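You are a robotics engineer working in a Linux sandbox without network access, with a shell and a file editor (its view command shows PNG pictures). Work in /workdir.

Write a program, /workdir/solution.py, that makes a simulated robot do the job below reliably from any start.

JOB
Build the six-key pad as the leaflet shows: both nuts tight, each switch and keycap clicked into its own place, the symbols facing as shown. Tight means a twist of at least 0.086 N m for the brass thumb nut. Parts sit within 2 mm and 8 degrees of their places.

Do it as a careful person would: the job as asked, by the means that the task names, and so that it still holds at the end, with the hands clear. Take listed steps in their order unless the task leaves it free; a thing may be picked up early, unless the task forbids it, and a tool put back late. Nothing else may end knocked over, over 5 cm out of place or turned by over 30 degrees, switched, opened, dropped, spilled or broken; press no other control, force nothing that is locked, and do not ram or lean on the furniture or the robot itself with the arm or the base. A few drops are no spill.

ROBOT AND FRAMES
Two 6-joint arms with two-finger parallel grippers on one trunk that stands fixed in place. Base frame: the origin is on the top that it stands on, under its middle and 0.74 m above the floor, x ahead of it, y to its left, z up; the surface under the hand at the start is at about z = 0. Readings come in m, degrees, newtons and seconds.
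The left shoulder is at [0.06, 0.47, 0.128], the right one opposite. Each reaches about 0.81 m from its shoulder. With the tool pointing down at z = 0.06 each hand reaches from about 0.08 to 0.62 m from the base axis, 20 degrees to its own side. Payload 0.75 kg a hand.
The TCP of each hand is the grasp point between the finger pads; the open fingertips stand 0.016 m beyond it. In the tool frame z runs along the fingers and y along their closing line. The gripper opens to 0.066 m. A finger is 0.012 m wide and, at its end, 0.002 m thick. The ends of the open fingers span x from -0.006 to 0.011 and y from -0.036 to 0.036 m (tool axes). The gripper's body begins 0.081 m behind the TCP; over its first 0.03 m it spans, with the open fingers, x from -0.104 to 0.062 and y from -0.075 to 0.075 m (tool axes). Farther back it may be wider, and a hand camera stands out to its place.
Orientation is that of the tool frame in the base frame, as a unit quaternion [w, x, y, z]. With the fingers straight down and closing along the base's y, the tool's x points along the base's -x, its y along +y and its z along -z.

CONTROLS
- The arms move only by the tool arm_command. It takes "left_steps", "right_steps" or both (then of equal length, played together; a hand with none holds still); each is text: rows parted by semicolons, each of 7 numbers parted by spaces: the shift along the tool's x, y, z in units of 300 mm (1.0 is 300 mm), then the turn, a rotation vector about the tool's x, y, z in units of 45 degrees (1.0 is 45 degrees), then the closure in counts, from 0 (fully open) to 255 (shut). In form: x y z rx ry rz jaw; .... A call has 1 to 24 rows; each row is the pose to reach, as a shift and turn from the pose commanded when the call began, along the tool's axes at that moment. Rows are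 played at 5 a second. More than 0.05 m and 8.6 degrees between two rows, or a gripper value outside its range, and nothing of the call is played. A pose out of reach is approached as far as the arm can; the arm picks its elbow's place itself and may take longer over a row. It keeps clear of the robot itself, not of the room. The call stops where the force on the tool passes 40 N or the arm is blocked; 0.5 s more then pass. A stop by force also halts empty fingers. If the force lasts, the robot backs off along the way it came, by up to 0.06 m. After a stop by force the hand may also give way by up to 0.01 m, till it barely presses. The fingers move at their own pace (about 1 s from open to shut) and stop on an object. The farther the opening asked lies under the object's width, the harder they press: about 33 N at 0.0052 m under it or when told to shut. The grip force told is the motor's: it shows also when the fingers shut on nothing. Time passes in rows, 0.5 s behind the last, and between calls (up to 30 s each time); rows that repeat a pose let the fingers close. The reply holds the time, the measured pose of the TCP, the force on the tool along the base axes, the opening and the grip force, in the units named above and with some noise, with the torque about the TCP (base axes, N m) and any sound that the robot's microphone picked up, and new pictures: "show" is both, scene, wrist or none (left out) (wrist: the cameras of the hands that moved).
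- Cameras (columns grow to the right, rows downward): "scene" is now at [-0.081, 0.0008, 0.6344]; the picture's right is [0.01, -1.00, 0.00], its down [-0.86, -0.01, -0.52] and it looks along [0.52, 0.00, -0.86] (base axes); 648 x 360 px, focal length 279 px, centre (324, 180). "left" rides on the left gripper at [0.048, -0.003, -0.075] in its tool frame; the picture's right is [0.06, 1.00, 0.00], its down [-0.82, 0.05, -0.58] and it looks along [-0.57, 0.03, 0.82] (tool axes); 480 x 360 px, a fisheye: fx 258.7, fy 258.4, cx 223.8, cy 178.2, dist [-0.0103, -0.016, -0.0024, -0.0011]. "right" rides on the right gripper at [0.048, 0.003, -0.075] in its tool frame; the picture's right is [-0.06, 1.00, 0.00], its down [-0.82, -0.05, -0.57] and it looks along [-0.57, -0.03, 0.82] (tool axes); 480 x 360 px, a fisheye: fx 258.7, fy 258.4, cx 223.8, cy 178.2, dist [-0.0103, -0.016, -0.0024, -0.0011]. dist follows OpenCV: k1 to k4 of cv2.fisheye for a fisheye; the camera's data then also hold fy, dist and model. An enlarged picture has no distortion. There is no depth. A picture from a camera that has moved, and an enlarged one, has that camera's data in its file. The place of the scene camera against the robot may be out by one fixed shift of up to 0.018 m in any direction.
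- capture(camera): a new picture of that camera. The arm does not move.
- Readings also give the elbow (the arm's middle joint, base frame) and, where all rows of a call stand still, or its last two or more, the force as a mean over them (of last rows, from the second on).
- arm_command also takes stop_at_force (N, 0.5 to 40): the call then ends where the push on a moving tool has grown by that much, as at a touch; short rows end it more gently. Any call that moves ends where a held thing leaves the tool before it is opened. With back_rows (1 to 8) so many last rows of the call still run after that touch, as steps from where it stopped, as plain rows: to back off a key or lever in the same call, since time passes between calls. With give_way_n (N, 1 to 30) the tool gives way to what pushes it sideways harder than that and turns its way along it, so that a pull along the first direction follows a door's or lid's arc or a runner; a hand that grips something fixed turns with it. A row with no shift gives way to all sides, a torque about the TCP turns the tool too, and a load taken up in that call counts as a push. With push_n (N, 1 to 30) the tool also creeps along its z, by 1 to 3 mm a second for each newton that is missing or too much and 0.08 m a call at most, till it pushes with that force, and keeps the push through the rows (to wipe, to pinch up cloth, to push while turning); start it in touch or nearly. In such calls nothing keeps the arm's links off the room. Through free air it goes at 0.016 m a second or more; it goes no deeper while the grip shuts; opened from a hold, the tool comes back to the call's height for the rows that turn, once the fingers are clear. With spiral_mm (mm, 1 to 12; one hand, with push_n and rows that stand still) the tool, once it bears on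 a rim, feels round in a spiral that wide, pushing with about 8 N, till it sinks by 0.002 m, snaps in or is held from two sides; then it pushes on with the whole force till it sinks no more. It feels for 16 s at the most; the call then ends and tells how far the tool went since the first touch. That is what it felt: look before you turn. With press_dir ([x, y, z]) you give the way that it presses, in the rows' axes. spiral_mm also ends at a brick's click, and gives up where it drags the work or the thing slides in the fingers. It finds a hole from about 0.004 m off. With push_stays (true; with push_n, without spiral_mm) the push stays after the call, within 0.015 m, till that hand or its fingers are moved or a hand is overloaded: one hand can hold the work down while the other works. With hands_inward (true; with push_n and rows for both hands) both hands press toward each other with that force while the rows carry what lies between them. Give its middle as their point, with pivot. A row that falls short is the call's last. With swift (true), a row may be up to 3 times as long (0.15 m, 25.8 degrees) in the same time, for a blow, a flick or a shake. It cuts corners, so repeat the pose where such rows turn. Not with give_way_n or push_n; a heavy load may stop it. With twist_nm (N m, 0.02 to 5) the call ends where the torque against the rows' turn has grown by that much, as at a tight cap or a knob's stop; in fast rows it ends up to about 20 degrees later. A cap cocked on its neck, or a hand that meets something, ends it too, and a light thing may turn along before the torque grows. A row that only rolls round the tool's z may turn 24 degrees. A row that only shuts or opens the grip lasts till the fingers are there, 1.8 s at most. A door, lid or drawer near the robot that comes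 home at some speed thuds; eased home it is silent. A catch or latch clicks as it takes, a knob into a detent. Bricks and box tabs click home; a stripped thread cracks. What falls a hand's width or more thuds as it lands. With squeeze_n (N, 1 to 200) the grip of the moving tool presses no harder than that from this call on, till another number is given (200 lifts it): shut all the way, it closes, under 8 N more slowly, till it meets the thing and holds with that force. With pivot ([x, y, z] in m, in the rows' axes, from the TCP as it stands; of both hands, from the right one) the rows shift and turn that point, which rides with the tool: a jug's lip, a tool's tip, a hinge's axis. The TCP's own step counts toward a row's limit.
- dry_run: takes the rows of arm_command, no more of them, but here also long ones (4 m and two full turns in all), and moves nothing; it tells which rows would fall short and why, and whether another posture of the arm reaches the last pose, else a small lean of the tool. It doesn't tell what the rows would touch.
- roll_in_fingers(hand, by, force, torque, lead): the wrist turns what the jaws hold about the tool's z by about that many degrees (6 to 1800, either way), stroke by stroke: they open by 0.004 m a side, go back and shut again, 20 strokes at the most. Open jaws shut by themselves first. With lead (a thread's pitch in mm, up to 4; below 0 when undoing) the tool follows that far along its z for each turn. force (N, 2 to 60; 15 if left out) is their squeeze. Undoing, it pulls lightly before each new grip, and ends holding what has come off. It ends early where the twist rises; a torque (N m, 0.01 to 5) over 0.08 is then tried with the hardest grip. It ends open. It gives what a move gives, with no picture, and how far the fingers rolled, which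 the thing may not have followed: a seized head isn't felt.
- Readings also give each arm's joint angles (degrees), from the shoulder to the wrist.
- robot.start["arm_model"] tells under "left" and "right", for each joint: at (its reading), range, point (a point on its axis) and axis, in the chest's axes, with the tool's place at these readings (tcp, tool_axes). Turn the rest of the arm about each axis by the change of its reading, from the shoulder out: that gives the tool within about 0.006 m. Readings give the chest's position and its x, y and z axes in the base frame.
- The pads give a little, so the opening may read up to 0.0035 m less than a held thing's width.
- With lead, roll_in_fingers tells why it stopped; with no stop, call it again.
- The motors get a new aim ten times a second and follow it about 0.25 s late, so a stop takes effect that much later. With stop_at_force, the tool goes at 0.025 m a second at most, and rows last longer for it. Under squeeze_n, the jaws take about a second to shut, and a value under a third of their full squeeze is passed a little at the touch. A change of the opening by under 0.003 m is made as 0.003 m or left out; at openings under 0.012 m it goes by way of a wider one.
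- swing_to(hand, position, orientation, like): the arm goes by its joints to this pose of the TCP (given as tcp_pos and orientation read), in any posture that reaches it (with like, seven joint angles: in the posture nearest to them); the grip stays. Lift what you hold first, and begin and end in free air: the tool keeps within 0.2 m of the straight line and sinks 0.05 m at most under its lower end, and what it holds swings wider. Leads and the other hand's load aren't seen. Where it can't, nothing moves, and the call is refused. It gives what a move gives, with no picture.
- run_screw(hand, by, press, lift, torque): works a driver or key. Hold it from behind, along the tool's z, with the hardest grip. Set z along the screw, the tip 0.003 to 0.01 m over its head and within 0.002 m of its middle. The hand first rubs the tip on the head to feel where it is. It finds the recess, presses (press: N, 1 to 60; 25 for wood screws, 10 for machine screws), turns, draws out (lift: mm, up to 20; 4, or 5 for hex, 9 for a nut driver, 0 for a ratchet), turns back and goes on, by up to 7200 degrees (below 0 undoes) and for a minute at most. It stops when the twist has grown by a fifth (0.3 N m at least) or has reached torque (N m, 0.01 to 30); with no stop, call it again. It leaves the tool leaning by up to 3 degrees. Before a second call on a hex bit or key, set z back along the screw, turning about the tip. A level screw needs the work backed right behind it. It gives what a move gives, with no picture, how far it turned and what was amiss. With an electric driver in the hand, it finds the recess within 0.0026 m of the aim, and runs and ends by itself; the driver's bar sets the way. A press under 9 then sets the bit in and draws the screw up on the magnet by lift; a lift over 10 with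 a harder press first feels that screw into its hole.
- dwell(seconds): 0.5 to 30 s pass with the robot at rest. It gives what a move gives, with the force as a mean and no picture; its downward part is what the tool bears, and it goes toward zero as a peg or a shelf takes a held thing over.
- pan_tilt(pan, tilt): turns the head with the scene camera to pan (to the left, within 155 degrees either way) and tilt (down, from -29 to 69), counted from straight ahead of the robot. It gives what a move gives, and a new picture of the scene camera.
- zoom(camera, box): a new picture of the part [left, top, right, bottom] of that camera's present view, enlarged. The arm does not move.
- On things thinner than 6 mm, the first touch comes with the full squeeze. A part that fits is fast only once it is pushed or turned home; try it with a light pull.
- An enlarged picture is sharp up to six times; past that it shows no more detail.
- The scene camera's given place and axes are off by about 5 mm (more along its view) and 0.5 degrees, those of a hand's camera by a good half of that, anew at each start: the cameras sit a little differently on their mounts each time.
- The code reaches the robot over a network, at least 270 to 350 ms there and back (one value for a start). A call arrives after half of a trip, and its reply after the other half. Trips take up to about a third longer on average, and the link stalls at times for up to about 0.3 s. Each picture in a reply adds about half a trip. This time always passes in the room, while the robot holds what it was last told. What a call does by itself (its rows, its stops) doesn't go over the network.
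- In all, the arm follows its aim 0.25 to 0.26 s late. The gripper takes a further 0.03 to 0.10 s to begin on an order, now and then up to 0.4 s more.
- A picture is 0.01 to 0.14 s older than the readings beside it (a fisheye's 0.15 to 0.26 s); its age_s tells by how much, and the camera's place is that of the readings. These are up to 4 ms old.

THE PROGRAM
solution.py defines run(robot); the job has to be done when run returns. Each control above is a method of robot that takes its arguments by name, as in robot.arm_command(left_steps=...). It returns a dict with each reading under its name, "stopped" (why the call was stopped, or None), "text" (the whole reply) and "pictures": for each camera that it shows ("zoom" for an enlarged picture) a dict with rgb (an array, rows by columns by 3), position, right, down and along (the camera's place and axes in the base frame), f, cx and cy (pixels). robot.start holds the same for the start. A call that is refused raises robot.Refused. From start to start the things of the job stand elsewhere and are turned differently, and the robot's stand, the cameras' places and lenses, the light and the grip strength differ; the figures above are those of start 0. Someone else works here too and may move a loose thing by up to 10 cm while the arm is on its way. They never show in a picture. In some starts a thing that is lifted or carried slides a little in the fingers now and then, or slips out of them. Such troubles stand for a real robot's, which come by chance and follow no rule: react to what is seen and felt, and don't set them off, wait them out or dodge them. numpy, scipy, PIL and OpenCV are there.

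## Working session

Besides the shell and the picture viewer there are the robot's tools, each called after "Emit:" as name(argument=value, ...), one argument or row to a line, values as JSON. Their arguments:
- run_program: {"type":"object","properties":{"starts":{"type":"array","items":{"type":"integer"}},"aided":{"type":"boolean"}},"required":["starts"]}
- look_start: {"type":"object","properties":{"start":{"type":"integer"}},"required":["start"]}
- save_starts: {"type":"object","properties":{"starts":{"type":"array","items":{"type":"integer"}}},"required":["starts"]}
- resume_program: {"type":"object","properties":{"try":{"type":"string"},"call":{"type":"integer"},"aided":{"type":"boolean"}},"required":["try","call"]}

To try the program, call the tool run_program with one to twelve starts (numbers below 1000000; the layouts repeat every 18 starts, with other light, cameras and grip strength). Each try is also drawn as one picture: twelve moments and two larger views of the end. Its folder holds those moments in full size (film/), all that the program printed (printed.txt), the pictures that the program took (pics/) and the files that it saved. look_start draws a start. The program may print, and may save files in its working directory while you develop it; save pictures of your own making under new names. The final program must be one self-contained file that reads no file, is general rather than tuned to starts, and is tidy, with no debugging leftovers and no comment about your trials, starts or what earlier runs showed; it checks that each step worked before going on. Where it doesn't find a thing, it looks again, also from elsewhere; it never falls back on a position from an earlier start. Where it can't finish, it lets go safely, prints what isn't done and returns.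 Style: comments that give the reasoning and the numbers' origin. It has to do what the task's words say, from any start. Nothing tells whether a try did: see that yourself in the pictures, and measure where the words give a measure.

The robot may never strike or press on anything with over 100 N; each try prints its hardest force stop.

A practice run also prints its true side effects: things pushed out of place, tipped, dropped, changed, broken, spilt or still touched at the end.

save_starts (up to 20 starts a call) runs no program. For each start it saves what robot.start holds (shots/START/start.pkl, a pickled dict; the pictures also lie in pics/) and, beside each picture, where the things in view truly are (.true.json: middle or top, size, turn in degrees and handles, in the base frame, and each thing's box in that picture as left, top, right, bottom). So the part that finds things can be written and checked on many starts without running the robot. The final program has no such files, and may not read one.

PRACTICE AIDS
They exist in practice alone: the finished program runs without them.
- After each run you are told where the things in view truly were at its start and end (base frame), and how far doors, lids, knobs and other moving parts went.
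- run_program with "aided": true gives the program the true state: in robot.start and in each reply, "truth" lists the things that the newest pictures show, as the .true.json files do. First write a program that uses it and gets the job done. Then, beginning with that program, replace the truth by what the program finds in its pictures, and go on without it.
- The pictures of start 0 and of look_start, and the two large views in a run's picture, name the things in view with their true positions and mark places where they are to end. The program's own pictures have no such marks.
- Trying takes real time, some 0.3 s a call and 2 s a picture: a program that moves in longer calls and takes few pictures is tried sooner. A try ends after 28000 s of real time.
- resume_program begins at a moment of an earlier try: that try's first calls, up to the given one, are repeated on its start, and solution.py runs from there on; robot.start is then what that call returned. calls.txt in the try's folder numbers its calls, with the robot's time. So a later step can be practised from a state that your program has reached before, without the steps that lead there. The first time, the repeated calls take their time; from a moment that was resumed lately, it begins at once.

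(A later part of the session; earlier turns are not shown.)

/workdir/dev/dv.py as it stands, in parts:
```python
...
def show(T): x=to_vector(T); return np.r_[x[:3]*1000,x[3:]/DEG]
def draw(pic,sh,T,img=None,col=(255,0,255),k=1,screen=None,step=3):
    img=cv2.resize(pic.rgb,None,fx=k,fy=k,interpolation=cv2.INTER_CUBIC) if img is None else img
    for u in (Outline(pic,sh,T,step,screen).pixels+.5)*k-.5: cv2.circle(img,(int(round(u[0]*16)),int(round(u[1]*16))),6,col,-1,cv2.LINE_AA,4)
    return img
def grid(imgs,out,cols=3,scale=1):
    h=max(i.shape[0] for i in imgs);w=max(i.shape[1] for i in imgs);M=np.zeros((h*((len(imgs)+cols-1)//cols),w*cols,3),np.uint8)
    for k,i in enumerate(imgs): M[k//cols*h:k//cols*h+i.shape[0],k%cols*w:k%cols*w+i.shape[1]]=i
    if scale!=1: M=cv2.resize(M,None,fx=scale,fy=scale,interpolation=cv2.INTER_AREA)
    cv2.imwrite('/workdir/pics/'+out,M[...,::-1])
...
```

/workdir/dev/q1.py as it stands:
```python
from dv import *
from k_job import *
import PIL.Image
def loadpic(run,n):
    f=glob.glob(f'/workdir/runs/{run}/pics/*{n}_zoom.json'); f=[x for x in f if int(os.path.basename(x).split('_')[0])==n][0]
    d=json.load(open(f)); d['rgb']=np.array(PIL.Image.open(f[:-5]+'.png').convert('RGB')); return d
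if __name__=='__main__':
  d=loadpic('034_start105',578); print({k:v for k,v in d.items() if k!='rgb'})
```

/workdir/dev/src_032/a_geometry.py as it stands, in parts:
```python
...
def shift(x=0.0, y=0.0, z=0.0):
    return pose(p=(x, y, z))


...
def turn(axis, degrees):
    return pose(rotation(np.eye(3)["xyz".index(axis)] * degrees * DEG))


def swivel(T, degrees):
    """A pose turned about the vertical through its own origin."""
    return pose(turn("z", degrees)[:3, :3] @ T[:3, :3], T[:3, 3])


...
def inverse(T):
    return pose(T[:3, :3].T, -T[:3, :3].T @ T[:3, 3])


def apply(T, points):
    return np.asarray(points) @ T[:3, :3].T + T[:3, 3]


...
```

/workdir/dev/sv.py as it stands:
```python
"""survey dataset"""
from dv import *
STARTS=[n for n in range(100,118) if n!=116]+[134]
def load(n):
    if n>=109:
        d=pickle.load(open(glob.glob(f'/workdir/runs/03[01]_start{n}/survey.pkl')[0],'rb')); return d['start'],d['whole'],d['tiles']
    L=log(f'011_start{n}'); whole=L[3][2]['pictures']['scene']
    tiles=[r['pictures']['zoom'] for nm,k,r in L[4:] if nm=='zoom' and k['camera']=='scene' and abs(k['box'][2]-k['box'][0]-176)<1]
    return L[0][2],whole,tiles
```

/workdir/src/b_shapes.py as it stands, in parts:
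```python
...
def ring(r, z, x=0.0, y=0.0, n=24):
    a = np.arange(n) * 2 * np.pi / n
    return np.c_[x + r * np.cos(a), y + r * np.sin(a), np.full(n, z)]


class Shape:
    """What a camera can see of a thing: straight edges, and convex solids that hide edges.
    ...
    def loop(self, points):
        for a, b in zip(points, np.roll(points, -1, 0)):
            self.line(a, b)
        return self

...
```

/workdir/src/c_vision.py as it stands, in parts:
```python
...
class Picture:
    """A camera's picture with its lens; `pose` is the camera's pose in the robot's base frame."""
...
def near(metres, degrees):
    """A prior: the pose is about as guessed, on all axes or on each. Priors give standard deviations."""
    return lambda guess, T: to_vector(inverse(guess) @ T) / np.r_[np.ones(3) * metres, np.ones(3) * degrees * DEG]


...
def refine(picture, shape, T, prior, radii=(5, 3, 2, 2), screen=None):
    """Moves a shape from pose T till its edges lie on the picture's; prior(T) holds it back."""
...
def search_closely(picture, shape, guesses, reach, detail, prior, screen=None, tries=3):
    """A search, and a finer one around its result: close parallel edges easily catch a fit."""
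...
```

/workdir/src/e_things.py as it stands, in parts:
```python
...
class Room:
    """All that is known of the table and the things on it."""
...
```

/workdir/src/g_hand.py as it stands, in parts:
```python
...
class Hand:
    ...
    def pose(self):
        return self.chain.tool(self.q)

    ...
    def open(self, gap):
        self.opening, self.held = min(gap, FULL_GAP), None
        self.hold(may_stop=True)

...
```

```bash
cd /workdir/dev; cat > q2.py <<'EOF'
from q1 import *
import sys
run=sys.argv[1]; B=shift(float(sys.argv[2])*MM,float(sys.argv[3])*MM)@turn('z',float(sys.argv[4])); lo,hi=int(sys.argv[5]),int(sys.argv[6])
room=Room(pickle.load(open('/workdir/shots/0/start.pkl','rb')))
for p in room.parts[:4]: p.mounted=True
pad=room.pad(base=False)
rings=Shape()
for x in KEY_X: rings.loop(ring(4.1,BOARD_THICK+SEAT_Z,x,n=16)).loop(ring(2.16,BOARD_THICK+SEAT_Z,x,n=16))
ims=[]
fs=sorted(glob.glob(f'/workdir/runs/{run}/pics/*_zoom.json'),key=lambda f:int(os.path.basename(f).split('_')[0]))
for f in fs:
    n=int(os.path.basename(f).split('_')[0])
    if not lo<=n<=hi: continue
    d=loadpic(run,n)
    if d['position'][2]>.25 or d['f']>750 or np.linalg.norm(np.array(d['position'][:2])-B[:2,3])>.15: continue
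    pic=Picture(d)
    fit=search_closely(pic,pad,[swivel(shift(z=z)@B,y) for y in range(-8,9,2) for z in(-.006,0,.006)],0.009,1*MM,near(.01,4))
    T=fit.pose
    # holes only: the plate's walls hide the rest
    scr=Shape()
    for k,x in enumerate([-60]+list(np.array(KEY_X)+9.5)):
        pass
    r=refine(pic,rings,T,partial(near(np.array([1,1,.02])*MM,(.01,.01,.5)),T),(8,5,3,2))
    print(n,d['f'],'pad %.2f/%d'%(fit.share,fit.count),'rings %.2f/%d'%(r.share,r.count),show(inverse(T)@r.pose),'eye',apply(inverse(T),pic.pose[:3,3])*1e3)
    ims.append(draw(pic,rings,r.pose,draw(pic,pad,T,step=6),col=(0,255,255),step=6))
    if len(ims)>=12: break
grid(ims[:6],'m.png',3)
EOF
python q2.py 034_start105 257.3 9 -94.4 560 1300
```

```text
571 623.7 pad 0.88/235 rings 0.24/67 [-0.31 -0.01  0.    0.   -0.   -0.  ] eye [ 67.05  57.08 154.73]
630 517.0 pad 0.67/315 rings 0.27/114 [-0.1   0.11 -0.   -0.   -0.   -0.02] eye [-88.53  -3.28 135.09]
634 463.3 pad 0.70/330 rings 0.25/110 [-0.36  0.09 -0.   -0.   -0.    0.02] eye [-86.4   -3.2  124.46]
652 420.7 pad 0.75/332 rings 0.32/118 [-0.08 -0.05 -0.    0.   -0.    0.02] eye [-85.97  -3.65 116.48]
666 546.8 pad 0.86/328 rings 0.27/118 [-0.26  0.05 -0.   -0.   -0.   -0.01] eye [-90.22  -4.28 138.69]
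685 582.3 pad 0.89/323 rings 0.24/115 [-0.19  0.09 -0.   -0.   -0.   -0.03] eye [-89.93  -4.4  148.61]
700 525.5 pad 0.66/322 rings 0.24/116 [-0.04 -0.   -0.    0.   -0.   -0.  ] eye [-81.33  -7.54 137.49]
704 449.2 pad 0.69/324 rings 0.25/111 [-0.26  0.07 -0.   -0.   -0.    0.01] eye [-86.25  -4.54 122.62]
722 423.6 pad 0.68/330 rings 0.21/115 [-0.05  0.   -0.   -0.   -0.    0.02] eye [-86.75  -3.33 117.57]
727 459.6 pad 0.68/323 rings 0.28/111 [ 0.04  0.08 -0.   -0.    0.    0.  ] eye [-81.6   -3.86 125.09]
735 423.4 pad 0.71/328 rings 0.23/114 [-0.06 -0.01 -0.    0.   -0.    0.  ] eye [-81.87  -5.65 117.92]
740 429.3 pad 0.70/331 rings 0.24/114 [-0.11 -0.05 -0.    0.   -0.   -0.01] eye [-85.89  -6.34 118.84]
```

View /workdir/pics/m.png

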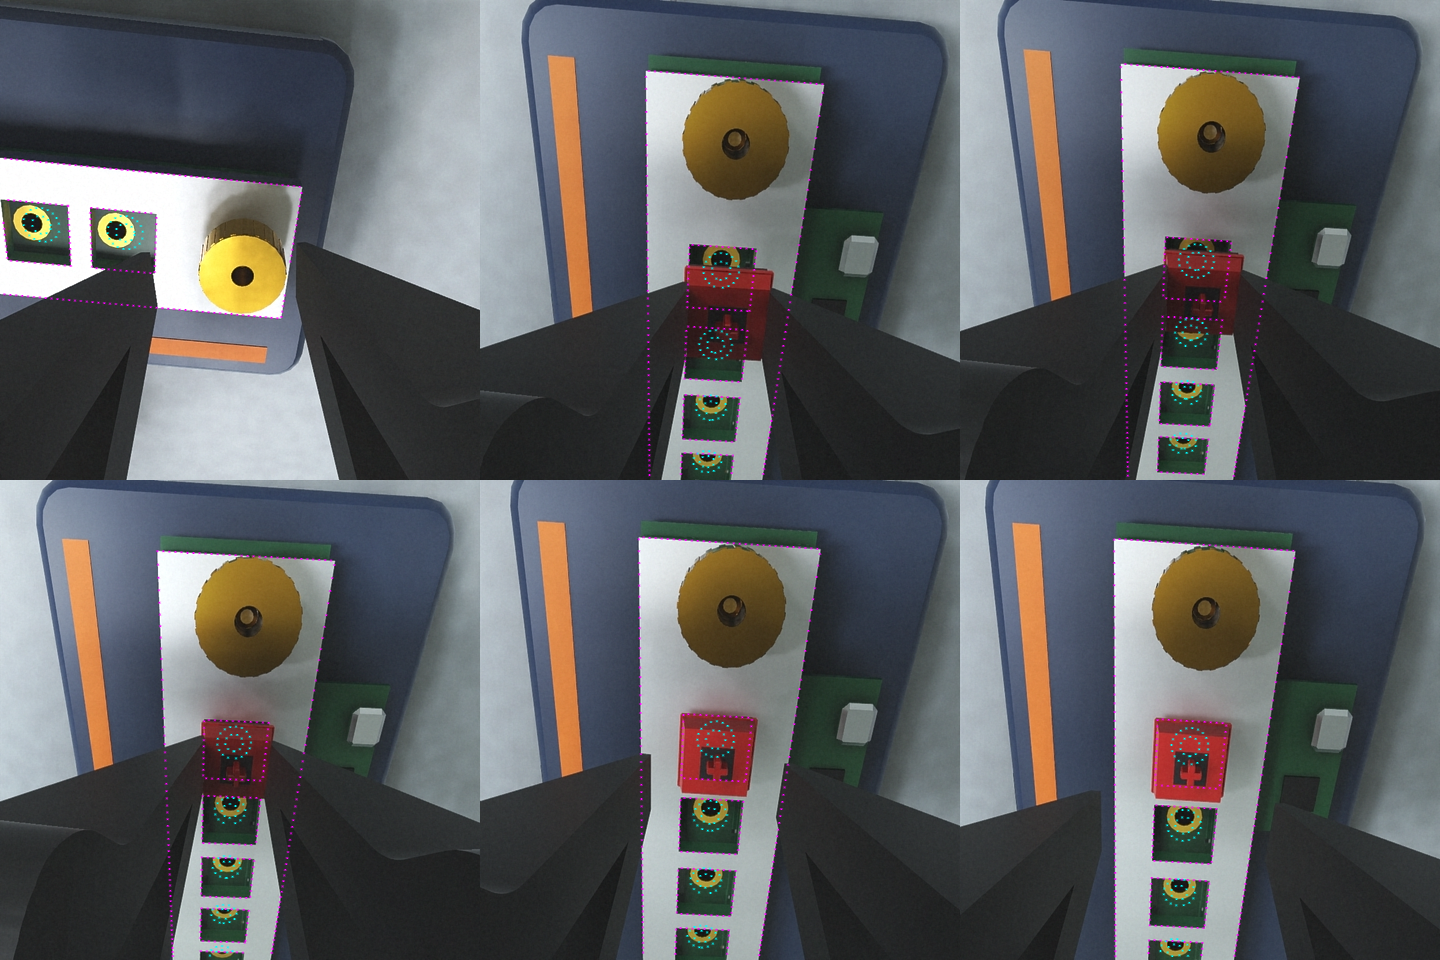

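```bash
cd /workdir/dev; sed -i 's/r=refine(pic,rings,T,partial(near(np.array(\[1,1,.02\])\*MM,(.01,.01,.5)),T),(8,5,3,2))/r=max((refine(pic,rings,T@shift(dx*MM,dy*MM),partial(near(np.array([3,3,.02])*MM,(.01,.01,.5)),T),(3,2,2)) for dx in (-3,-2,-1,0,1,2,3) for dy in(-1,0,1)),key=lambda f:f.share)/; s/if len(ims)>=12: break/if len(ims)>=40: break/; s/grid(ims\[:6\]/grid([ims[i] for i in np.linspace(0,len(ims)-1,6).astype(int)]/' q2.py; python q2.py 034_start105 257.3 9 -91 150 660 | cut -c1-110
```

```text
172 280.9 pad 0.54/343 rings 0.28/113 [-0.99 -0.02  0.    0.   -0.    0.02] eye [ 33.5   -4.93 147.97]
173 282.6 pad 0.56/307 rings 0.36/99 [-1.19 -0.01  0.   -0.   -0.    0.01] eye [ 53.32  -4.89 147.88]
176 280.8 pad 1.00/398 rings 0.26/130 [ 1.5  -0.66 -0.    0.    0.   -0.  ] eye [ 47.86  -5.01 114.06]
177 281.8 pad 1.00/400 rings 0.27/131 [ 1.48 -0.04  0.    0.    0.    0.  ] eye [ 47.87  -5.11 114.03]
193 280.8 pad 0.99/396 rings 0.51/128 [-0.83  0.17 -0.   -0.    0.   -0.03] eye [ 46.85  -4.91 114.59]
194 281.1 pad 1.00/397 rings 0.47/128 [-0.76  0.09 -0.   -0.    0.   -0.03] eye [ 46.87  -4.96 114.56]
200 282.6 pad 1.00/333 rings 0.98/108 [-0.52  0.02 -0.    0.   -0.    0.08] eye [ 47.07  -6.05 139.32]
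201 302.3 pad 1.00/354 rings 1.00/115 [-0.51  0.    0.    0.   -0.    0.09] eye [ 46.99  -5.67 139.69]
230 484.2 pad 0.88/490 rings 0.95/82 [-0.51 -0.06  0.   -0.    0.    0.02] eye [-34.86  15.65 136.14]
234 427.1 pad 0.84/548 rings 0.95/81 [-0.55 -0.06  0.   -0.    0.    0.03] eye [-35.09  14.93 124.23]
240 396.2 pad 0.82/546 rings 0.90/79 [-2.41  0.1   0.   -0.    0.    0.  ] eye [-34.71  14.67 117.72]
252 393.7 pad 0.83/543 rings 0.91/79 [-2.45  0.11  0.   -0.    0.   -0.  ] eye [-34.02  14.54 116.84]
272 387.3 pad 0.85/547 rings 0.96/78 [-2.46  0.11  0.   -0.    0.   -0.  ] eye [-34.68  14.17 116.74]
294 398.9 pad 0.84/544 rings 0.95/78 [-2.46  0.1   0.   -0.    0.    0.01] eye [-32.77  15.66 116.64]
311 388.4 pad 0.82/544 rings 0.92/79 [-2.45  0.07  0.   -0.    0.    0.  ] eye [-33.91  14.49 115.64]
326 381.8 pad 0.82/540 rings 0.95/78 [-2.47  0.1   0.   -0.    0.   -0.  ] eye [-33.33  15.22 113.58]
344 379.4 pad 0.83/545 rings 0.92/78 [-2.45  0.08  0.   -0.    0.   -0.  ] eye [-34.36  14.15 114.59]
359 375.2 pad 0.82/541 rings 0.96/78 [-2.49  0.09  0.   -0.    0.    0.01] eye [-34.09  14.58 112.73]
371 395.2 pad 0.81/540 rings 0.95/78 [-2.5   0.07  0.   -0.    0.    0.  ] eye [-32.79  15.42 115.57]
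388 522.8 pad 0.97/471 rings 0.93/83 [-2.5   0.05  0.   -0.    0.    0.  ] eye [-31.07   0.39 144.32]
418 556.9 pad 0.91/359 rings 0.91/82 [-2.46  0.25  0.   -0.   -0.    0.  ] eye [ 38.67  38.62 143.17]
423 505.2 pad 0.89/378 rings 0.93/81 [-2.45  0.27  0.   -0.   -0.    0.  ] eye [ 38.34  38.57 131.88]
433 479.5 pad 0.88/379 rings 0.94/78 [-2.47  0.27  0.   -0.   -0.    0.  ] eye [ 37.12  37.07 126.18]
445 479.0 pad 0.88/378 rings 0.96/77 [-2.48  0.25  0.   -0.   -0.    0.  ] eye [ 38.58  40.48 124.99]
462 472.4 pad 0.88/387 rings 0.94/77 [-2.46  0.24  0.   -0.   -0.    0.01] eye [ 37.4   39.43 123.63]
478 470.5 pad 0.87/388 rings 0.95/77 [-2.48  0.25  0.   -0.   -0.    0.02] eye [ 37.68  38.24 123.28]
499 461.0 pad 0.86/394 rings 0.96/78 [-2.48  0.26  0.   -0.   -0.    0.01] eye [ 37.26  38.72 120.74]
517 467.4 pad 0.89/384 rings 0.95/80 [-2.47  0.26  0.   -0.   -0.    0.01] eye [ 38.38  39.26 122.35]
537 458.5 pad 0.90/394 rings 0.95/77 [-2.48  0.26  0.   -0.   -0.    0.01] eye [ 37.64  39.59 119.92]
559 459.3 pad 0.82/334 rings 0.97/71 [-2.41  0.26  0.   -0.   -0.    0.01] eye [ 27.76  48.06 118.85]
571 623.7 pad 0.87/237 rings 1.00/67 [-2.38  0.3   0.   -0.   -0.    0.01] eye [ 67.16  57.11 154.69]
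630 517.0 pad 0.67/315 rings 0.49/116 [-2.31  0.04 -0.    0.   -0.    0.06] eye [-88.54  -3.33 135.09]
634 463.3 pad 0.70/330 rings 0.48/115 [-2.39  0.09 -0.   -0.   -0.    0.02] eye [-86.39  -3.2  124.47]
652 420.7 pad 0.75/332 rings 0.51/123 [-2.31  0.07 -0.   -0.   -0.    0.02] eye [-85.97  -3.68 116.49]
```

View /workdir/pics/m.png

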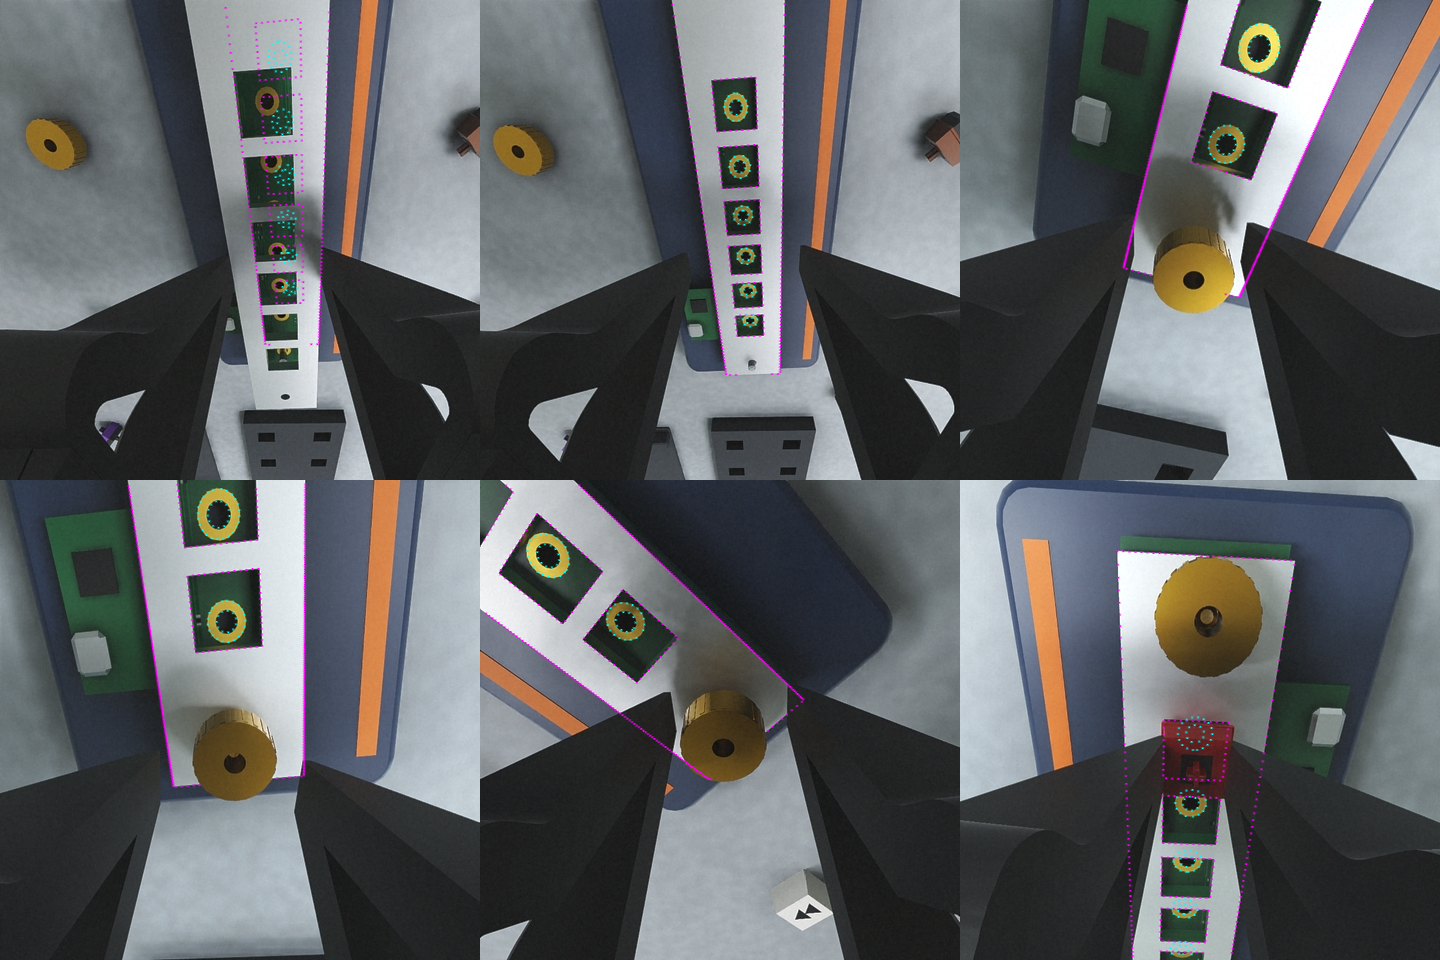

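```bash
cd /workdir/dev; python -c "
import pickle
for r in ('034_start105','034_start107','034_start110'):
  for x in pickle.load(open(f'/workdir/runs/{r}/truth_end.pkl','rb'))[:5]: print({k:v for k,v in x.items() if k!='box'})
" | cut -c1-170; grep "survey missing" ../runs/034_start107/trace.txt | head -2; sed -n 125,160p ../runs/034_start105/trace.txt | cut -c1-180; python q2.py 034_start107 288.5 -74.5 -80.5 150 520 | cut -c1-110
```

```text
{'name': 'keypad base', 'centre': [0.257, 0.007, 0.016], 'size': [0.19, 0.084, 0.031], 'yaw': -95.0, 'tilt': 0, 'foot_top_z': [0.0, 0.031]}
{'name': 'keypad circuit board', 'centre': [0.266, 0.007, 0.021], 'size': [0.17, 0.05, 0.005], 'yaw': -95.0, 'tilt': 0, 'foot_top_z': [0.019, 0.024]}
{'name': 'switch plate', 'centre': [0.257, 0.006, 0.023], 'size': [0.17, 0.032, 0.005], 'yaw': -95.0, 'tilt': 0, 'foot_top_z': [0.021, 0.026]}
{'name': 'brass thumb nut', 'centre': [0.25, -0.068, 0.032], 'size': [0.018, 0.018, 0.012], 'yaw': 163.0, 'tilt': 0, 'foot_top_z': [0.026, 0.038]}
{'name': 'brass thumb nut', 'centre': [0.264, 0.082, 0.032], 'size': [0.018, 0.018, 0.012], 'yaw': -126.0, 'tilt': 0, 'foot_top_z': [0.026, 0.038]}
{'name': 'keypad base', 'centre': [0.292, -0.048, 0.016], 'size': [0.19, 0.084, 0.031], 'yaw': -81.0, 'tilt': 0, 'foot_top_z': [0.0, 0.031]}
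{'name': 'keypad circuit board', 'centre': [0.301, -0.047, 0.021], 'size': [0.17, 0.05, 0.005], 'yaw': -81.0, 'tilt': 0, 'foot_top_z': [0.019, 0.024]}
{'name': 'switch plate', 'centre': [0.292, -0.048, 0.023], 'size': [0.17, 0.032, 0.005], 'yaw': -81.0, 'tilt': 0, 'foot_top_z': [0.021, 0.026]}
{'name': 'brass thumb nut', 'centre': [0.303, -0.122, 0.032], 'size': [0.018, 0.018, 0.012], 'yaw': -180.0, 'tilt': 0, 'foot_top_z': [0.026, 0.038]}
{'name': 'brass thumb nut', 'centre': [0.28, 0.026, 0.032], 'size': [0.018, 0.018, 0.012], 'yaw': -39.0, 'tilt': 0, 'foot_top_z': [0.026, 0.038]}
{'name': 'keypad base', 'centre': [0.247, 0.011, 0.016], 'size': [0.19, 0.084, 0.031], 'yaw': 89.0, 'tilt': 0, 'foot_top_z': [0.0, 0.031]}
{'name': 'keypad circuit board', 'centre': [0.238, 0.012, 0.021], 'size': [0.17, 0.05, 0.005], 'yaw': 89.0, 'tilt': 0, 'foot_top_z': [0.019, 0.024]}
{'name': 'switch plate', 'centre': [0.247, 0.012, 0.023], 'size': [0.17, 0.032, 0.005], 'yaw': -91.0, 'tilt': 0, 'foot_top_z': [0.021, 0.026]}
{'name': 'brass thumb nut', 'centre': [0.111, -0.059, 0.006], 'size': [0.018, 0.018, 0.012], 'yaw': 51.0, 'tilt': 0, 'foot_top_z': [0.0, 0.012]}
{'name': 'brass thumb nut', 'centre': [0.437, 0.181, 0.006], 'size': [0.018, 0.018, 0.012], 'yaw': -150.0, 'tilt': 0, 'foot_top_z': [0.0, 0.012]}
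[  73  114.4] survey missing [] base [288.62 -77.47   0.     0.01  -0.01 -83.18]
[ 482  822.3] survey missing [] base [290.52 -72.14   0.02  -0.01   0.01 -81.52]
[ 184  322.2]     creep [-0.41 -0.22 -1.95] yaw -0.08 [-0.13  0.13 -1.11  0.42  0.44  0.8  -0.13  0.13]
[ 185  323.6]     creep [-0.39 -0.09 -1.47] yaw -0.29 [-0.17  0.13 -0.86  0.41  0.44  0.04 -0.13  0.13]
[ 186  325.1]     creep [0.92 0.69 0.12] yaw -0.45 [-0.05  0.13 -0.83  0.41  0.44  0.   -0.13  0.13]
[ 187  326.6]     creep [0.14 1.58 0.42] yaw -0.27 [-0.05  0.18 -0.83  0.45  0.44 -0.   -0.13  0.13]
[ 188  328.0]     creep [-1.49  0.83 -0.08] yaw -0.09 [-0.05  0.1  -0.83  0.43  0.45 -0.   -0.13  0.13]
[ 189  329.4]     creep [-0.3  -0.35 -0.7 ] yaw -0.22 [-0.02  0.1  -0.83  0.44  0.31 -0.   -0.13  0.13]
[ 189  329.4]   settle [-0.19 -0.43  0.7   0.2   0.24 -0.22]
[ 190  330.7]   closed F[-6.2, 9.9, 0.1] Tz0.00 gap16.8
[ 193  333.7]   held ov25 0.95/246 [-0.16  0.16  0.48 -0.08 -0.3   0.46] gap 16.8
[ 193  333.7]   roll range (-165, 165, np.float64(-1.3449892122548874))
[ 195  343.1]   travel left [265.38  83.95  46.54] [ 62.  20.  94.   0.  65. 165.]
[ 197  344.4]     held ov26 0.93/248 [-0.04  0.02  0.04 -0.04  0.25 -0.18] gap 16.8
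[ 198  344.4]     pad ov27 0.99/427 [-0.12 -0.94  0.26 -0.01  0.02 -0.21]
[ 198  344.4]   both [ 0.98  2.25 20.67  0.33 -0.44 -0.22] aside 2.48 h 20.74 F[1.1, -0.9, 1.3] Tz0.02 gap16.8
[ 201  348.9]     held ov28 0.93/246 [-0.03  0.02  0.09 -0.02  0.07 -0.4 ] gap 16.8
[ 202  348.9]     pad ov29 1.00/446 [ 0.06 -0.04  0.22 -0.01  0.02 -0.09]
[ 202  348.9]   both [ 0.08  0.92  9.23  0.1  -0.07  0.44] aside 0.96 h 9.24 F[0.8, -1.2, 1.6] Tz0.04 gap16.8
[ 203  352.1]     creep [ 0.23  0.16 -0.35] yaw 0.16 [-0.07  0.19 -0.42  0.47 -0.21  0.4  -0.13  0.13]
[ 203  352.1]   settle [-0.07 -0.25  0.37 -0.02 -0.3   0.16]
[ 204  354.2]   creep [-0.25  0.18  0.08] yaw 0.13 [-0.07  0.16 -0.42  0.53 -0.29  0.4  -0.13  0.13]
[ 205  355.7]   press (3, 6, 6) F[0.3, -1.2, 10.9] Tz-0.01 gap16.0 [-0.22 -0.18 -1.17]
[ 207  357.0]     held ov30 0.97/225 [ 0.15 -0.13  1.26 -0.18  0.7   0.15] gap 15.8
[ 208  357.0]     pad ov31 1.00/434 [ 0.15 -0.37 -0.17  0.    0.    0.09]
[ 208  357.0]   both [-0.18  0.14  4.29  0.47 -0.13  0.44] aside 0.28 h 4.34 F[0.7, -1.9, 11.3] Tz0.00 gap15.8
[ 208  357.0]   roll range (-165, 165, np.float64(-165.30001033942642))
[ 209  360.2]     press (6, 12, 12) F[-0.8, 0.8, 11.5] Tz0.00 gap15.8 [ 0.01 -0.   -0.12]
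[ 213  368.4]   stroke 330 15 False spin 165 F[0.7, -2.7, 8.8] Tz-0.03 gap15.8
[ 219  376.7]     pad ov32 0.99/434 [-0.05 -0.08 -0.23  0.   -0.02  0.08]
[ 220  376.7]   seated left thumb nut ov33 0.79/268 [-0.12  0.18  3.51  0.64  0.08  0.43] aside 0.27 h 3.58
[ 221  379.9]     creep [ 0.34  1.28 -1.76] yaw -0.42 [-0.07  0.07 -0.61  0.43 -0.24  0.15 -0.13  0.28]
[ 222  381.4]     creep [-0.86  0.75 -1.66] yaw -0.17 [-0.07  0.03 -0.77  0.43 -0.32  0.15 -0.13  0.28]
[ 223  382.9]     creep [-0.4   0.5   0.07] yaw -0.15 [-0.02  0.03 -0.72  0.43 -0.4   0.15 -0.13  0.28]
[ 224  384.4]     creep [ 0.85 -0.81  1.47] yaw -0.05 [-0.    0.03 -0.71  0.5  -0.21  0.15 -0.13  0.28]
[ 225  385.9]     creep [ 0.84 -1.27  1.74] yaw -0.00 [-0.    0.09 -0.71  0.63 -0.21  0.31 -0.13  0.28]
[ 226  387.4]     creep [ 0.38 -0.46  0.59] yaw -0.00 [-0.    0.1  -0.71  0.67 -0.21  0.37 -0.13  0.28]
[ 226  387.4]   settle [ 0.54 -0.25 -0.59 -0.23  0.17 -0.  ]
167 282.5 pad 0.56/334 rings 0.33/108 [-2.45 -0.25  0.    0.   -0.    0.02] eye [ 45.46   8.23 141.11]
168 283.6 pad 0.55/333 rings 0.34/109 [-0.82 -0.22  0.    0.   -0.    0.03] eye [ 45.39   8.28 141.18]
171 282.2 pad 0.56/335 rings 0.30/108 [-2.89 -0.08  0.    0.   -0.   -0.03] eye [ 45.08  10.53 140.63]
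172 283.4 pad 0.56/353 rings 0.26/119 [ 2.61 -0.18 -0.    0.    0.    0.  ] eye [ 38.5   11.12 140.33]
188 282.5 pad 1.00/439 rings 0.32/145 [ 2.24 -0.99 -0.    0.    0.   -0.01] eye [ 41.21   0.62 109.67]
189 283.4 pad 1.00/439 rings 0.32/143 [ 0.21 -0.97 -0.    0.    0.   -0.01] eye [ 41.12   0.49 109.7 ]
192 282.6 pad 1.00/438 rings 0.27/143 [ 0.9  -0.17 -0.    0.    0.   -0.  ] eye [ 40.89   0.54 109.83]
193 282.9 pad 0.57/334 rings 0.30/109 [-1.19 -0.21  0.    0.   -0.   -0.  ] eye [ 43.49  11.39 141.23]
200 282.6 pad 1.00/438 rings 0.34/140 [-1.32  0.06 -0.   -0.    0.    0.01] eye [ 40.44   0.73 110.  ]
201 283.1 pad 1.00/438 rings 0.37/140 [-1.28  0.04 -0.   -0.    0.    0.01] eye [ 40.45   0.73 110.02]
207 283.6 pad 1.00/358 rings 0.97/117 [-0.34 -0.22  0.    0.    0.    0.12] eye [ 39.69   2.17 134.78]
208 295.8 pad 1.00/372 rings 0.97/122 [-0.35 -0.23 -0.    0.   -0.    0.13] eye [ 39.64   2.11 135.05]
229 522.8 pad 0.27/286 rings 0.11/106 [ 0.25  0.55  0.   -0.    0.   -0.  ] eye [-102.73   35.68  140.44]
233 465.8 pad 0.25/289 rings 0.13/103 [-0.59  0.5  -0.   -0.   -0.   -0.  ] eye [-102.34   35.26  129.2 ]
251 432.9 pad 0.24/303 rings 0.10/110 [ 0.51 -0.55  0.    0.    0.    0.  ] eye [-101.87   32.25  122.52]
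262 421.2 pad 0.30/294 rings 0.15/109 [-0.31 -0.53  0.    0.   -0.    0.01] eye [-101.3    33.67  122.84]
277 426.3 pad 0.23/295 rings 0.18/115 [ 1.5   1.44  0.   -0.    0.   -0.03] eye [-99.44  57.12 120.76]
295 415.5 pad 0.27/305 rings 0.15/112 [ 0.26  0.54 -0.   -0.    0.   -0.01] eye [-101.95   45.54  119.46]
317 402.6 pad 0.29/304 rings 0.15/111 [ 0.01  0.59 -0.   -0.   -0.   -0.01] eye [-106.08   33.24  115.61]
336 420.0 pad 0.26/309 rings 0.15/117 [ 0.33 -0.97  0.    0.    0.   -0.  ] eye [-102.25   47.25  120.77]
353 408.9 pad 0.28/302 rings 0.15/112 [-1.32 -0.71 -0.    0.   -0.    0.01] eye [-105.59   34.46  116.35]
370 403.6 pad 0.30/295 rings 0.18/110 [-0.78 -0.6  -0.    0.   -0.    0.01] eye [-101.19   36.42  114.14]
382 574.0 pad 0.62/244 rings 0.41/73 [-0.06 -0.21  0.    0.   -0.    0.  ] eye [-92.47  42.44 151.4 ]
411 510.2 pad 0.90/289 rings 0.97/72 [-0.01 -0.42  0.   -0.   -0.   -0.  ] eye [ 53.03  37.43 139.03]
415 457.6 pad 0.88/281 rings 0.94/70 [-0.02 -0.39  0.   -0.   -0.   -0.  ] eye [ 54.03  37.6  128.28]
421 425.2 pad 0.87/287 rings 0.97/68 [ 0.   -0.42  0.   -0.   -0.    0.  ] eye [ 54.68  38.73 121.44]
432 423.6 pad 0.88/288 rings 0.99/68 [ 0.  -0.4  0.  -0.  -0.  -0. ] eye [ 53.95  39.2  120.32]
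444 415.5 pad 0.88/287 rings 1.00/68 [ 0.01 -0.41  0.   -0.   -0.    0.  ] eye [ 53.45  38.73 119.07]
458 410.4 pad 0.88/291 rings 0.96/68 [ 0.02 -0.4   0.   -0.   -0.    0.  ] eye [ 53.43  38.23 118.45]
472 415.7 pad 0.88/285 rings 0.97/68 [ 0.03 -0.41  0.   -0.   -0.    0.  ] eye [ 53.11  38.81 118.08]
485 402.6 pad 0.89/291 rings 0.99/68 [ 0.05 -0.4   0.   -0.   -0.   -0.  ] eye [ 53.07  38.22 116.69]
500 399.3 pad 0.89/286 rings 1.00/68 [ 0.04 -0.42  0.   -0.   -0.    0.  ] eye [ 52.37  38.01 115.17]
517 414.2 pad 0.39/345 rings 0.39/104 [-0.11 -0.31  0.   -0.    0.   -0.01] eye [ 47.25  33.86 118.43]
```

```bash
cd /workdir/dev; grep -h "survey missing" ../runs/032_start105/trace.txt ../runs/032_start107/trace.txt | cut -c1-120 | head -30; ls ../runs; sed -i 's/range(-8,9,2) for z in(-.006,0,.006)\],0.009/range(-12,13,2) for z in(-.008,0,.008)],0.014/' q2.py;  python q2.py 032_start105 257.3 9 -89 190 900 | cut -c1-110 | awk '$4+0>0.6 && $6+0>0.6'
```

```text
[  80  138.5] survey missing [] base [266.1   12.33   0.01   0.01  -0.   -87.95]
[ 349  587.1] survey missing [] base [265.36  12.51   0.01   0.05  -0.01 -87.73]
[ 418  694.9] survey missing [] base [266.13  11.64   0.01   0.04  -0.01 -88.22]
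[ 457  754.6] survey missing [] base [266.15  11.64   0.02   0.09  -0.02 -88.2 ]
[ 531  878.0] survey missing [] base [265.57  10.1    0.01   0.05  -0.01 -88.84]
[ 593  982.5] survey missing [] base [265.32   9.9    0.01   0.05  -0.01 -89.04]
[ 661 1095.2] survey missing [] base [265.2    8.49   0.01   0.05  -0.01 -89.7 ]
[ 695 1145.2] survey missing [] base [265.21   8.51   0.01   0.05  -0.01 -89.7 ]
[ 735 1215.4] survey missing [] base [265.39   8.09   0.01   0.04  -0.01 -89.78]
[  72  115.1] survey missing [] base [289.7  -77.22   0.     0.    -0.01 -83.09]
[ 327  482.5] survey missing [] base [279.34 -82.25  -0.01   0.03  -0.02 -75.78]
[ 450  674.2] survey missing [] base [278.89 -81.15   0.02   0.02  -0.   -75.56]
[ 643  982.4] survey missing [] base [274.32 -87.4    0.02   0.02  -0.01 -78.91]
[ 691 1062.1] survey missing [] base [274.32 -87.39   0.02   0.02  -0.01 -78.9 ]
[ 835 1334.7] survey missing [] base [272.65 -89.98   0.02   0.02  -0.02 -80.38]
[ 871 1397.7] survey missing ['right thumb nut'] base [316.08 -94.61   0.     0.     0.   -53.8 ]
[ 881 1397.7]     survey missing ['right thumb nut'] base [316.12 -94.63   0.02   0.01   0.   -53.8 ]
[ 901 1440.7] survey missing ['right thumb nut'] base [316.12 -94.63   0.03   0.01   0.01 -53.8 ]
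[ 911 1440.7]     survey missing ['right thumb nut'] base [316.11 -94.62   0.05   0.02   0.01 -53.8 ]
[ 934 1488.3] survey missing ['right thumb nut'] base [316.1  -94.62   0.06   0.02   0.01 -53.79]
[ 944 1488.3]     survey missing ['right thumb nut'] base [316.08 -94.61   0.08   0.03   0.01 -53.79]
[ 967 1536.9] survey missing ['right thumb nut'] base [316.07 -94.61   0.1    0.03   0.01 -53.79]
002_start0
003_start0
004_start0
005_start0
006_start2
008_start0
009_start0
010_start0
010_start1
011_start100
011_start101
011_start102
011_start103
011_start104
011_start105
011_start106
011_start107
011_start108
012_start100
012_start103
013_start100
013_start103
014_start105
015_start105
016_start105
017_start105
018_start105
019_start105
020_start105
021_start105
022_start105
023_start105
024_start105
025_start105
026_start105
027_start105
028_start105
029_start105
030_start109
030_start110
030_start111
030_start112
030_start113
030_start114
030_start115
030_start116
030_start117
031_start134
032_start105
032_start107
032_start2
033_start105
033_start107
034_start105
034_start107
034_start110
213 282.5 pad 1.00/327 rings 0.99/106 [-0.69  0.44  0.   -0.   -0.   -0.07] eye [ 48.17  -6.51 140.91]
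```

```bash
cd /workdir/dev; python q2.py 032_start107 288.5 -74.5 -82 190 1500 | cut -c1-110 | awk '$4+0>0.6 && $6+0>0.6'; grep -E "switch cpu|snap|click|PRINT" ../runs/032_start10[57]/trace.txt | cut -c10-160 | head -60
```

```text
211 283.7 pad 1.00/355 rings 0.98/116 [-0.72  0.49 -0.   -0.    0.    0.12] eye [ 36.48   1.42 135.72]
32_start105/trace.txt:[ 335  572.9] PRINT The left thumb nut: it has come off its stud.
32_start105/trace.txt:[ 405  687.1] PRINT The right thumb nut: the fingers do not get round it.
32_start105/trace.txt:[ 444  746.8] PRINT The right thumb nut: the fingers do not get round it.
32_start105/trace.txt:[ 516  857.9] PRINT The right thumb nut: it has come off its stud.
32_start105/trace.txt:[ 578  962.6] PRINT The right thumb nut: it has come off its stud.
32_start105/trace.txt:[ 646 1075.5] PRINT The right thumb nut: it has come off its stud.
32_start105/trace.txt:[ 682 1138.2] PRINT The right thumb nut: the fingers do not get round it.
32_start105/trace.txt:[ 720 1196.0] PRINT The right thumb nut: it has come off its stud.
32_start105/trace.txt:[ 735 1215.4] PRINT Giving up: the right thumb nut cannot be fitted.
32_start105/trace.txt:[ 735 1215.4] PRINT Not fitted: right thumb nut, red switch, yellow switch, blue switch, brown switch, green switch, purple switc
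32_start107/trace.txt:[ 310  461.1] PRINT The left thumb nut: it does not go in.
32_start107/trace.txt:[ 436  660.8] PRINT The left thumb nut: the pad is not where it was last seen.
32_start107/trace.txt:[ 626  961.1] PRINT The right thumb nut: it does not go in.
32_start107/trace.txt:[ 667 1029.5] PRINT The right thumb nut: the pad is not where it was last seen.
32_start107/trace.txt:[ 820 1315.8] PRINT The right thumb nut: it has come off its stud.
32_start107/trace.txt:[ 854 1373.7] PRINT The right thumb nut: the pad is not where it was last seen.
32_start107/trace.txt:[ 888 1433.4] PRINT The right thumb nut: it is not where it was last seen.
32_start107/trace.txt:[ 921 1479.8] PRINT The right thumb nut: neither hand can get at it.
32_start107/trace.txt:[ 954 1528.3] PRINT The right thumb nut: neither hand can get at it.
32_start107/trace.txt:[ 967 1536.9] PRINT Giving up: the right thumb nut cannot be fitted.
32_start107/trace.txt:[ 967 1536.9] PRINT Not fitted: right thumb nut, red switch, yellow switch, blue switch, brown switch, green switch, purple switc
```

```bash
cd /workdir/dev; cat e1.py | head -60; cat mock.py | head -120; cat /workdir/solution.py
```

```text
import trial
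from trial import *
def body(R):
    job=Job(R); job.park(); h=job.hands[0]; D=[]
    def mv(orders,tag,goal):
        h.send(orders); h.rest(); D.append((tag,goal.copy(),np.array(orders),h.q.copy(),h.pose.copy()))
    for k,p in enumerate(((0.27,0.12,0.09),(0.38,-0.0,0.09))):
        G=shift(*p)@turn('z',-50)@DOWN; h.travel(G); g=h.joints(G); sag,fr=h.told.slack(g)
        up=h.chain.solve(shift(z=.008)@G,g)-g
        for name,d in (('all',np.array([1,-1,1,1.5,1.5,1.5])),('vert',up)):
            for n in (1,5):
                for rep in range(6):
                    s=-np.sign(d)*(np.abs(d)>.05); o=g-sag+fr*s
                    mv([g-sag+d*1.0-fr*s]*3+list(np.linspace(o+d,o,n+1)[1:]),(k,name,n),g)
        o=g-sag
        mv([o+np.array([-1,-1,-1,-1,-1,-1.])]*3+[o],(k,'init',0),g)
        for i in range(20): mv([o+0.05*(i+1)],(k,'up',i),g)
        for i in range(30): mv([o+1-0.05*(i+1)],(k,'down',i),g)
    pickle.dump(D,open('D.pkl','wb'))
"""kinematic mock: no vision, perfect arm"""
import trial
from trial import *
from sv import load,STARTS
POSES=pickle.load(open('/workdir/dev/poses.pkl','rb'))
class Refused(Exception): pass
class Mock:
    Refused=Refused
    def __init__(s,n):
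        s.start=load(n)[0]; s.ch={k:Chain(s.start,k) for k in('left','right')}; s.t=0
        s.q={k:np.array(s.start[k+'_joint angles'])[JOINTS] for k in s.ch}; s.order={k:reading(s.start,k) for k in s.ch}; s.gap={k:66 for k in s.ch}; s.width=15; s.turned=0; s.worst=1
    def reply(s,text='',stopped=None):
        r={'text':text,'stopped':stopped,'time':s.t,'pictures':{'zoom':s.start['pictures']['left']}}
        for k,c in s.ch.items():
            q=s.q[k]; T=c.tool(q); x,y,z,w=Rotation.from_matrix(T[:3,:3]).as_quat()
            r.update({k+'_tcp_pos':T[:3,3],k+'_orientation':[w,x,y,z],k+'_joint angles':np.insert(q,2,0),k+'_finger_gap':s.gap[k]*MM,k+'_wrist_force':[0,0,0],k+'_wrist_torque':[0,0,0]})
        return r
    def arm_command(s,left_steps=None,right_steps=None,**o):
        k='left' if left_steps else 'right'; rows=np.array([[float(v) for v in r.split()] for r in (left_steps or right_steps).split(';')]); c=s.ch[k]
        assert len(rows)<=24; last=s.order[k]; q=s.q[k]; q0=q
        for r in rows:
            T=s.order[k]@from_vector(r[:6]*((.3,)*3+(45*DEG,)*3))
            assert distance(T,last)<.05 and (angle(T,last)<8.6 or angle(T,last)<24 and abs(T[:3,2]@last[:3,2])>.99999),(distance(T,last),angle(T,last))
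            q=c.solve(T,q); assert q is not None; assert (q>c.limits[:,0]).all() and (q<c.limits[:,1]).all(),q; last=T
        s.order[k]=last; sag,fr=c.slack(q); d=q+sag-q0; s.q[k]=q0+d-np.clip(d,-fr,fr); s.t+=len(rows)*.2+.85
        s.gap[k]=66*(1-rows[-1,6]/255) if rows[-1,6]<255 else s.width
        if 'twist_nm' in o:
            s.turned+=abs(q[5]-q0[5])
            if s.turned>2500: s.q[k]=q0; s.order[k]=c.tool(q0); return s.reply('','torque')
        if 'spiral_mm' in o: s.order[k]=c.tool(s.q[k])
        return s.reply('heard: snap')
    def dwell(s,seconds): s.t+=seconds+.35; return s.reply()
    def zoom(s,**k): s.t+=.5; return s.reply()
    capture=pan_tilt=zoom
    def swing_to(s,hand,position,orientation):
        w,x,y,z=orientation; s.order[hand]=pose(Rotation.from_quat([x,y,z,w]).as_matrix(),position); s.t+=1.5; return s.reply()
def body(R):
    job=Job(R); room=job.room; n=N[0]
    for x,T in zip([room.leaflet,room.tray,*room.stands,room.base,*room.parts],POSES[n]): x.pose=T.copy()
    for p in room.parts[2:4]: p.pose=flat(p.pose)
    for p in room.parts[:2]:
        if p.pose[2,3]>.008 and tilt(p.pose)<3: p.pose[2,3]=.014
    job.park()
    for h in job.hands:
        sg=[]; sight_landmark(h,sg); print(h.side,len(sg),end=' '); h.park()
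    job.survey=lambda **k:job.park()
    job.build(); job.park(); print('done',n,end=' ')
N=[0]
def setup():
    def bf(pic,shape,stages,screen): G=stages[0][0]; return Fit(G[len(G)//2],1,100)
    i_sight.best_fit=k_job.best_fit=bf; trial.overlay=lambda *a:0
    i_sight.read_symbol=lambda pic,p,T,s:T
    i_sight.search_closely=lambda *a:Fit(np.eye(4),1); i_sight.calibrate=lambda s:np.zeros(1); i_sight.Sighting=lambda *a:None; k_job.calibrate=lambda s:np.zeros(1)
    def close(hand,part,grasp,width,o=j_skills.close_on): M[0].width=width-1; o(hand,part,grasp,width)
    k_job.close_on=close
    def ins(hand,seat,o=j_skills.insert): M[0].turned=0; return o(hand,seat)
    k_job.insert=ins
M=[0]
if __name__=='__main__':
    n=int(sys.argv[1]); N[0]=n; os.makedirs('/tmp/mock%d'%n,exist_ok=True); os.chdir('/tmp/mock%d'%n); setup(); M[0]=Mock(n)
    _p=trial.patch
    trial.patch=lambda name,*a,**k:None if name=='calibrate' else _p(name,*a,**k)
    Hand.press=lambda s,goal,*a,**k:s.glide(goal)
    trial.main(M[0],body)
import sys; sys.path.insert(0,'/workdir/dev')
import trial
def run(robot): trial.main(robot)
```

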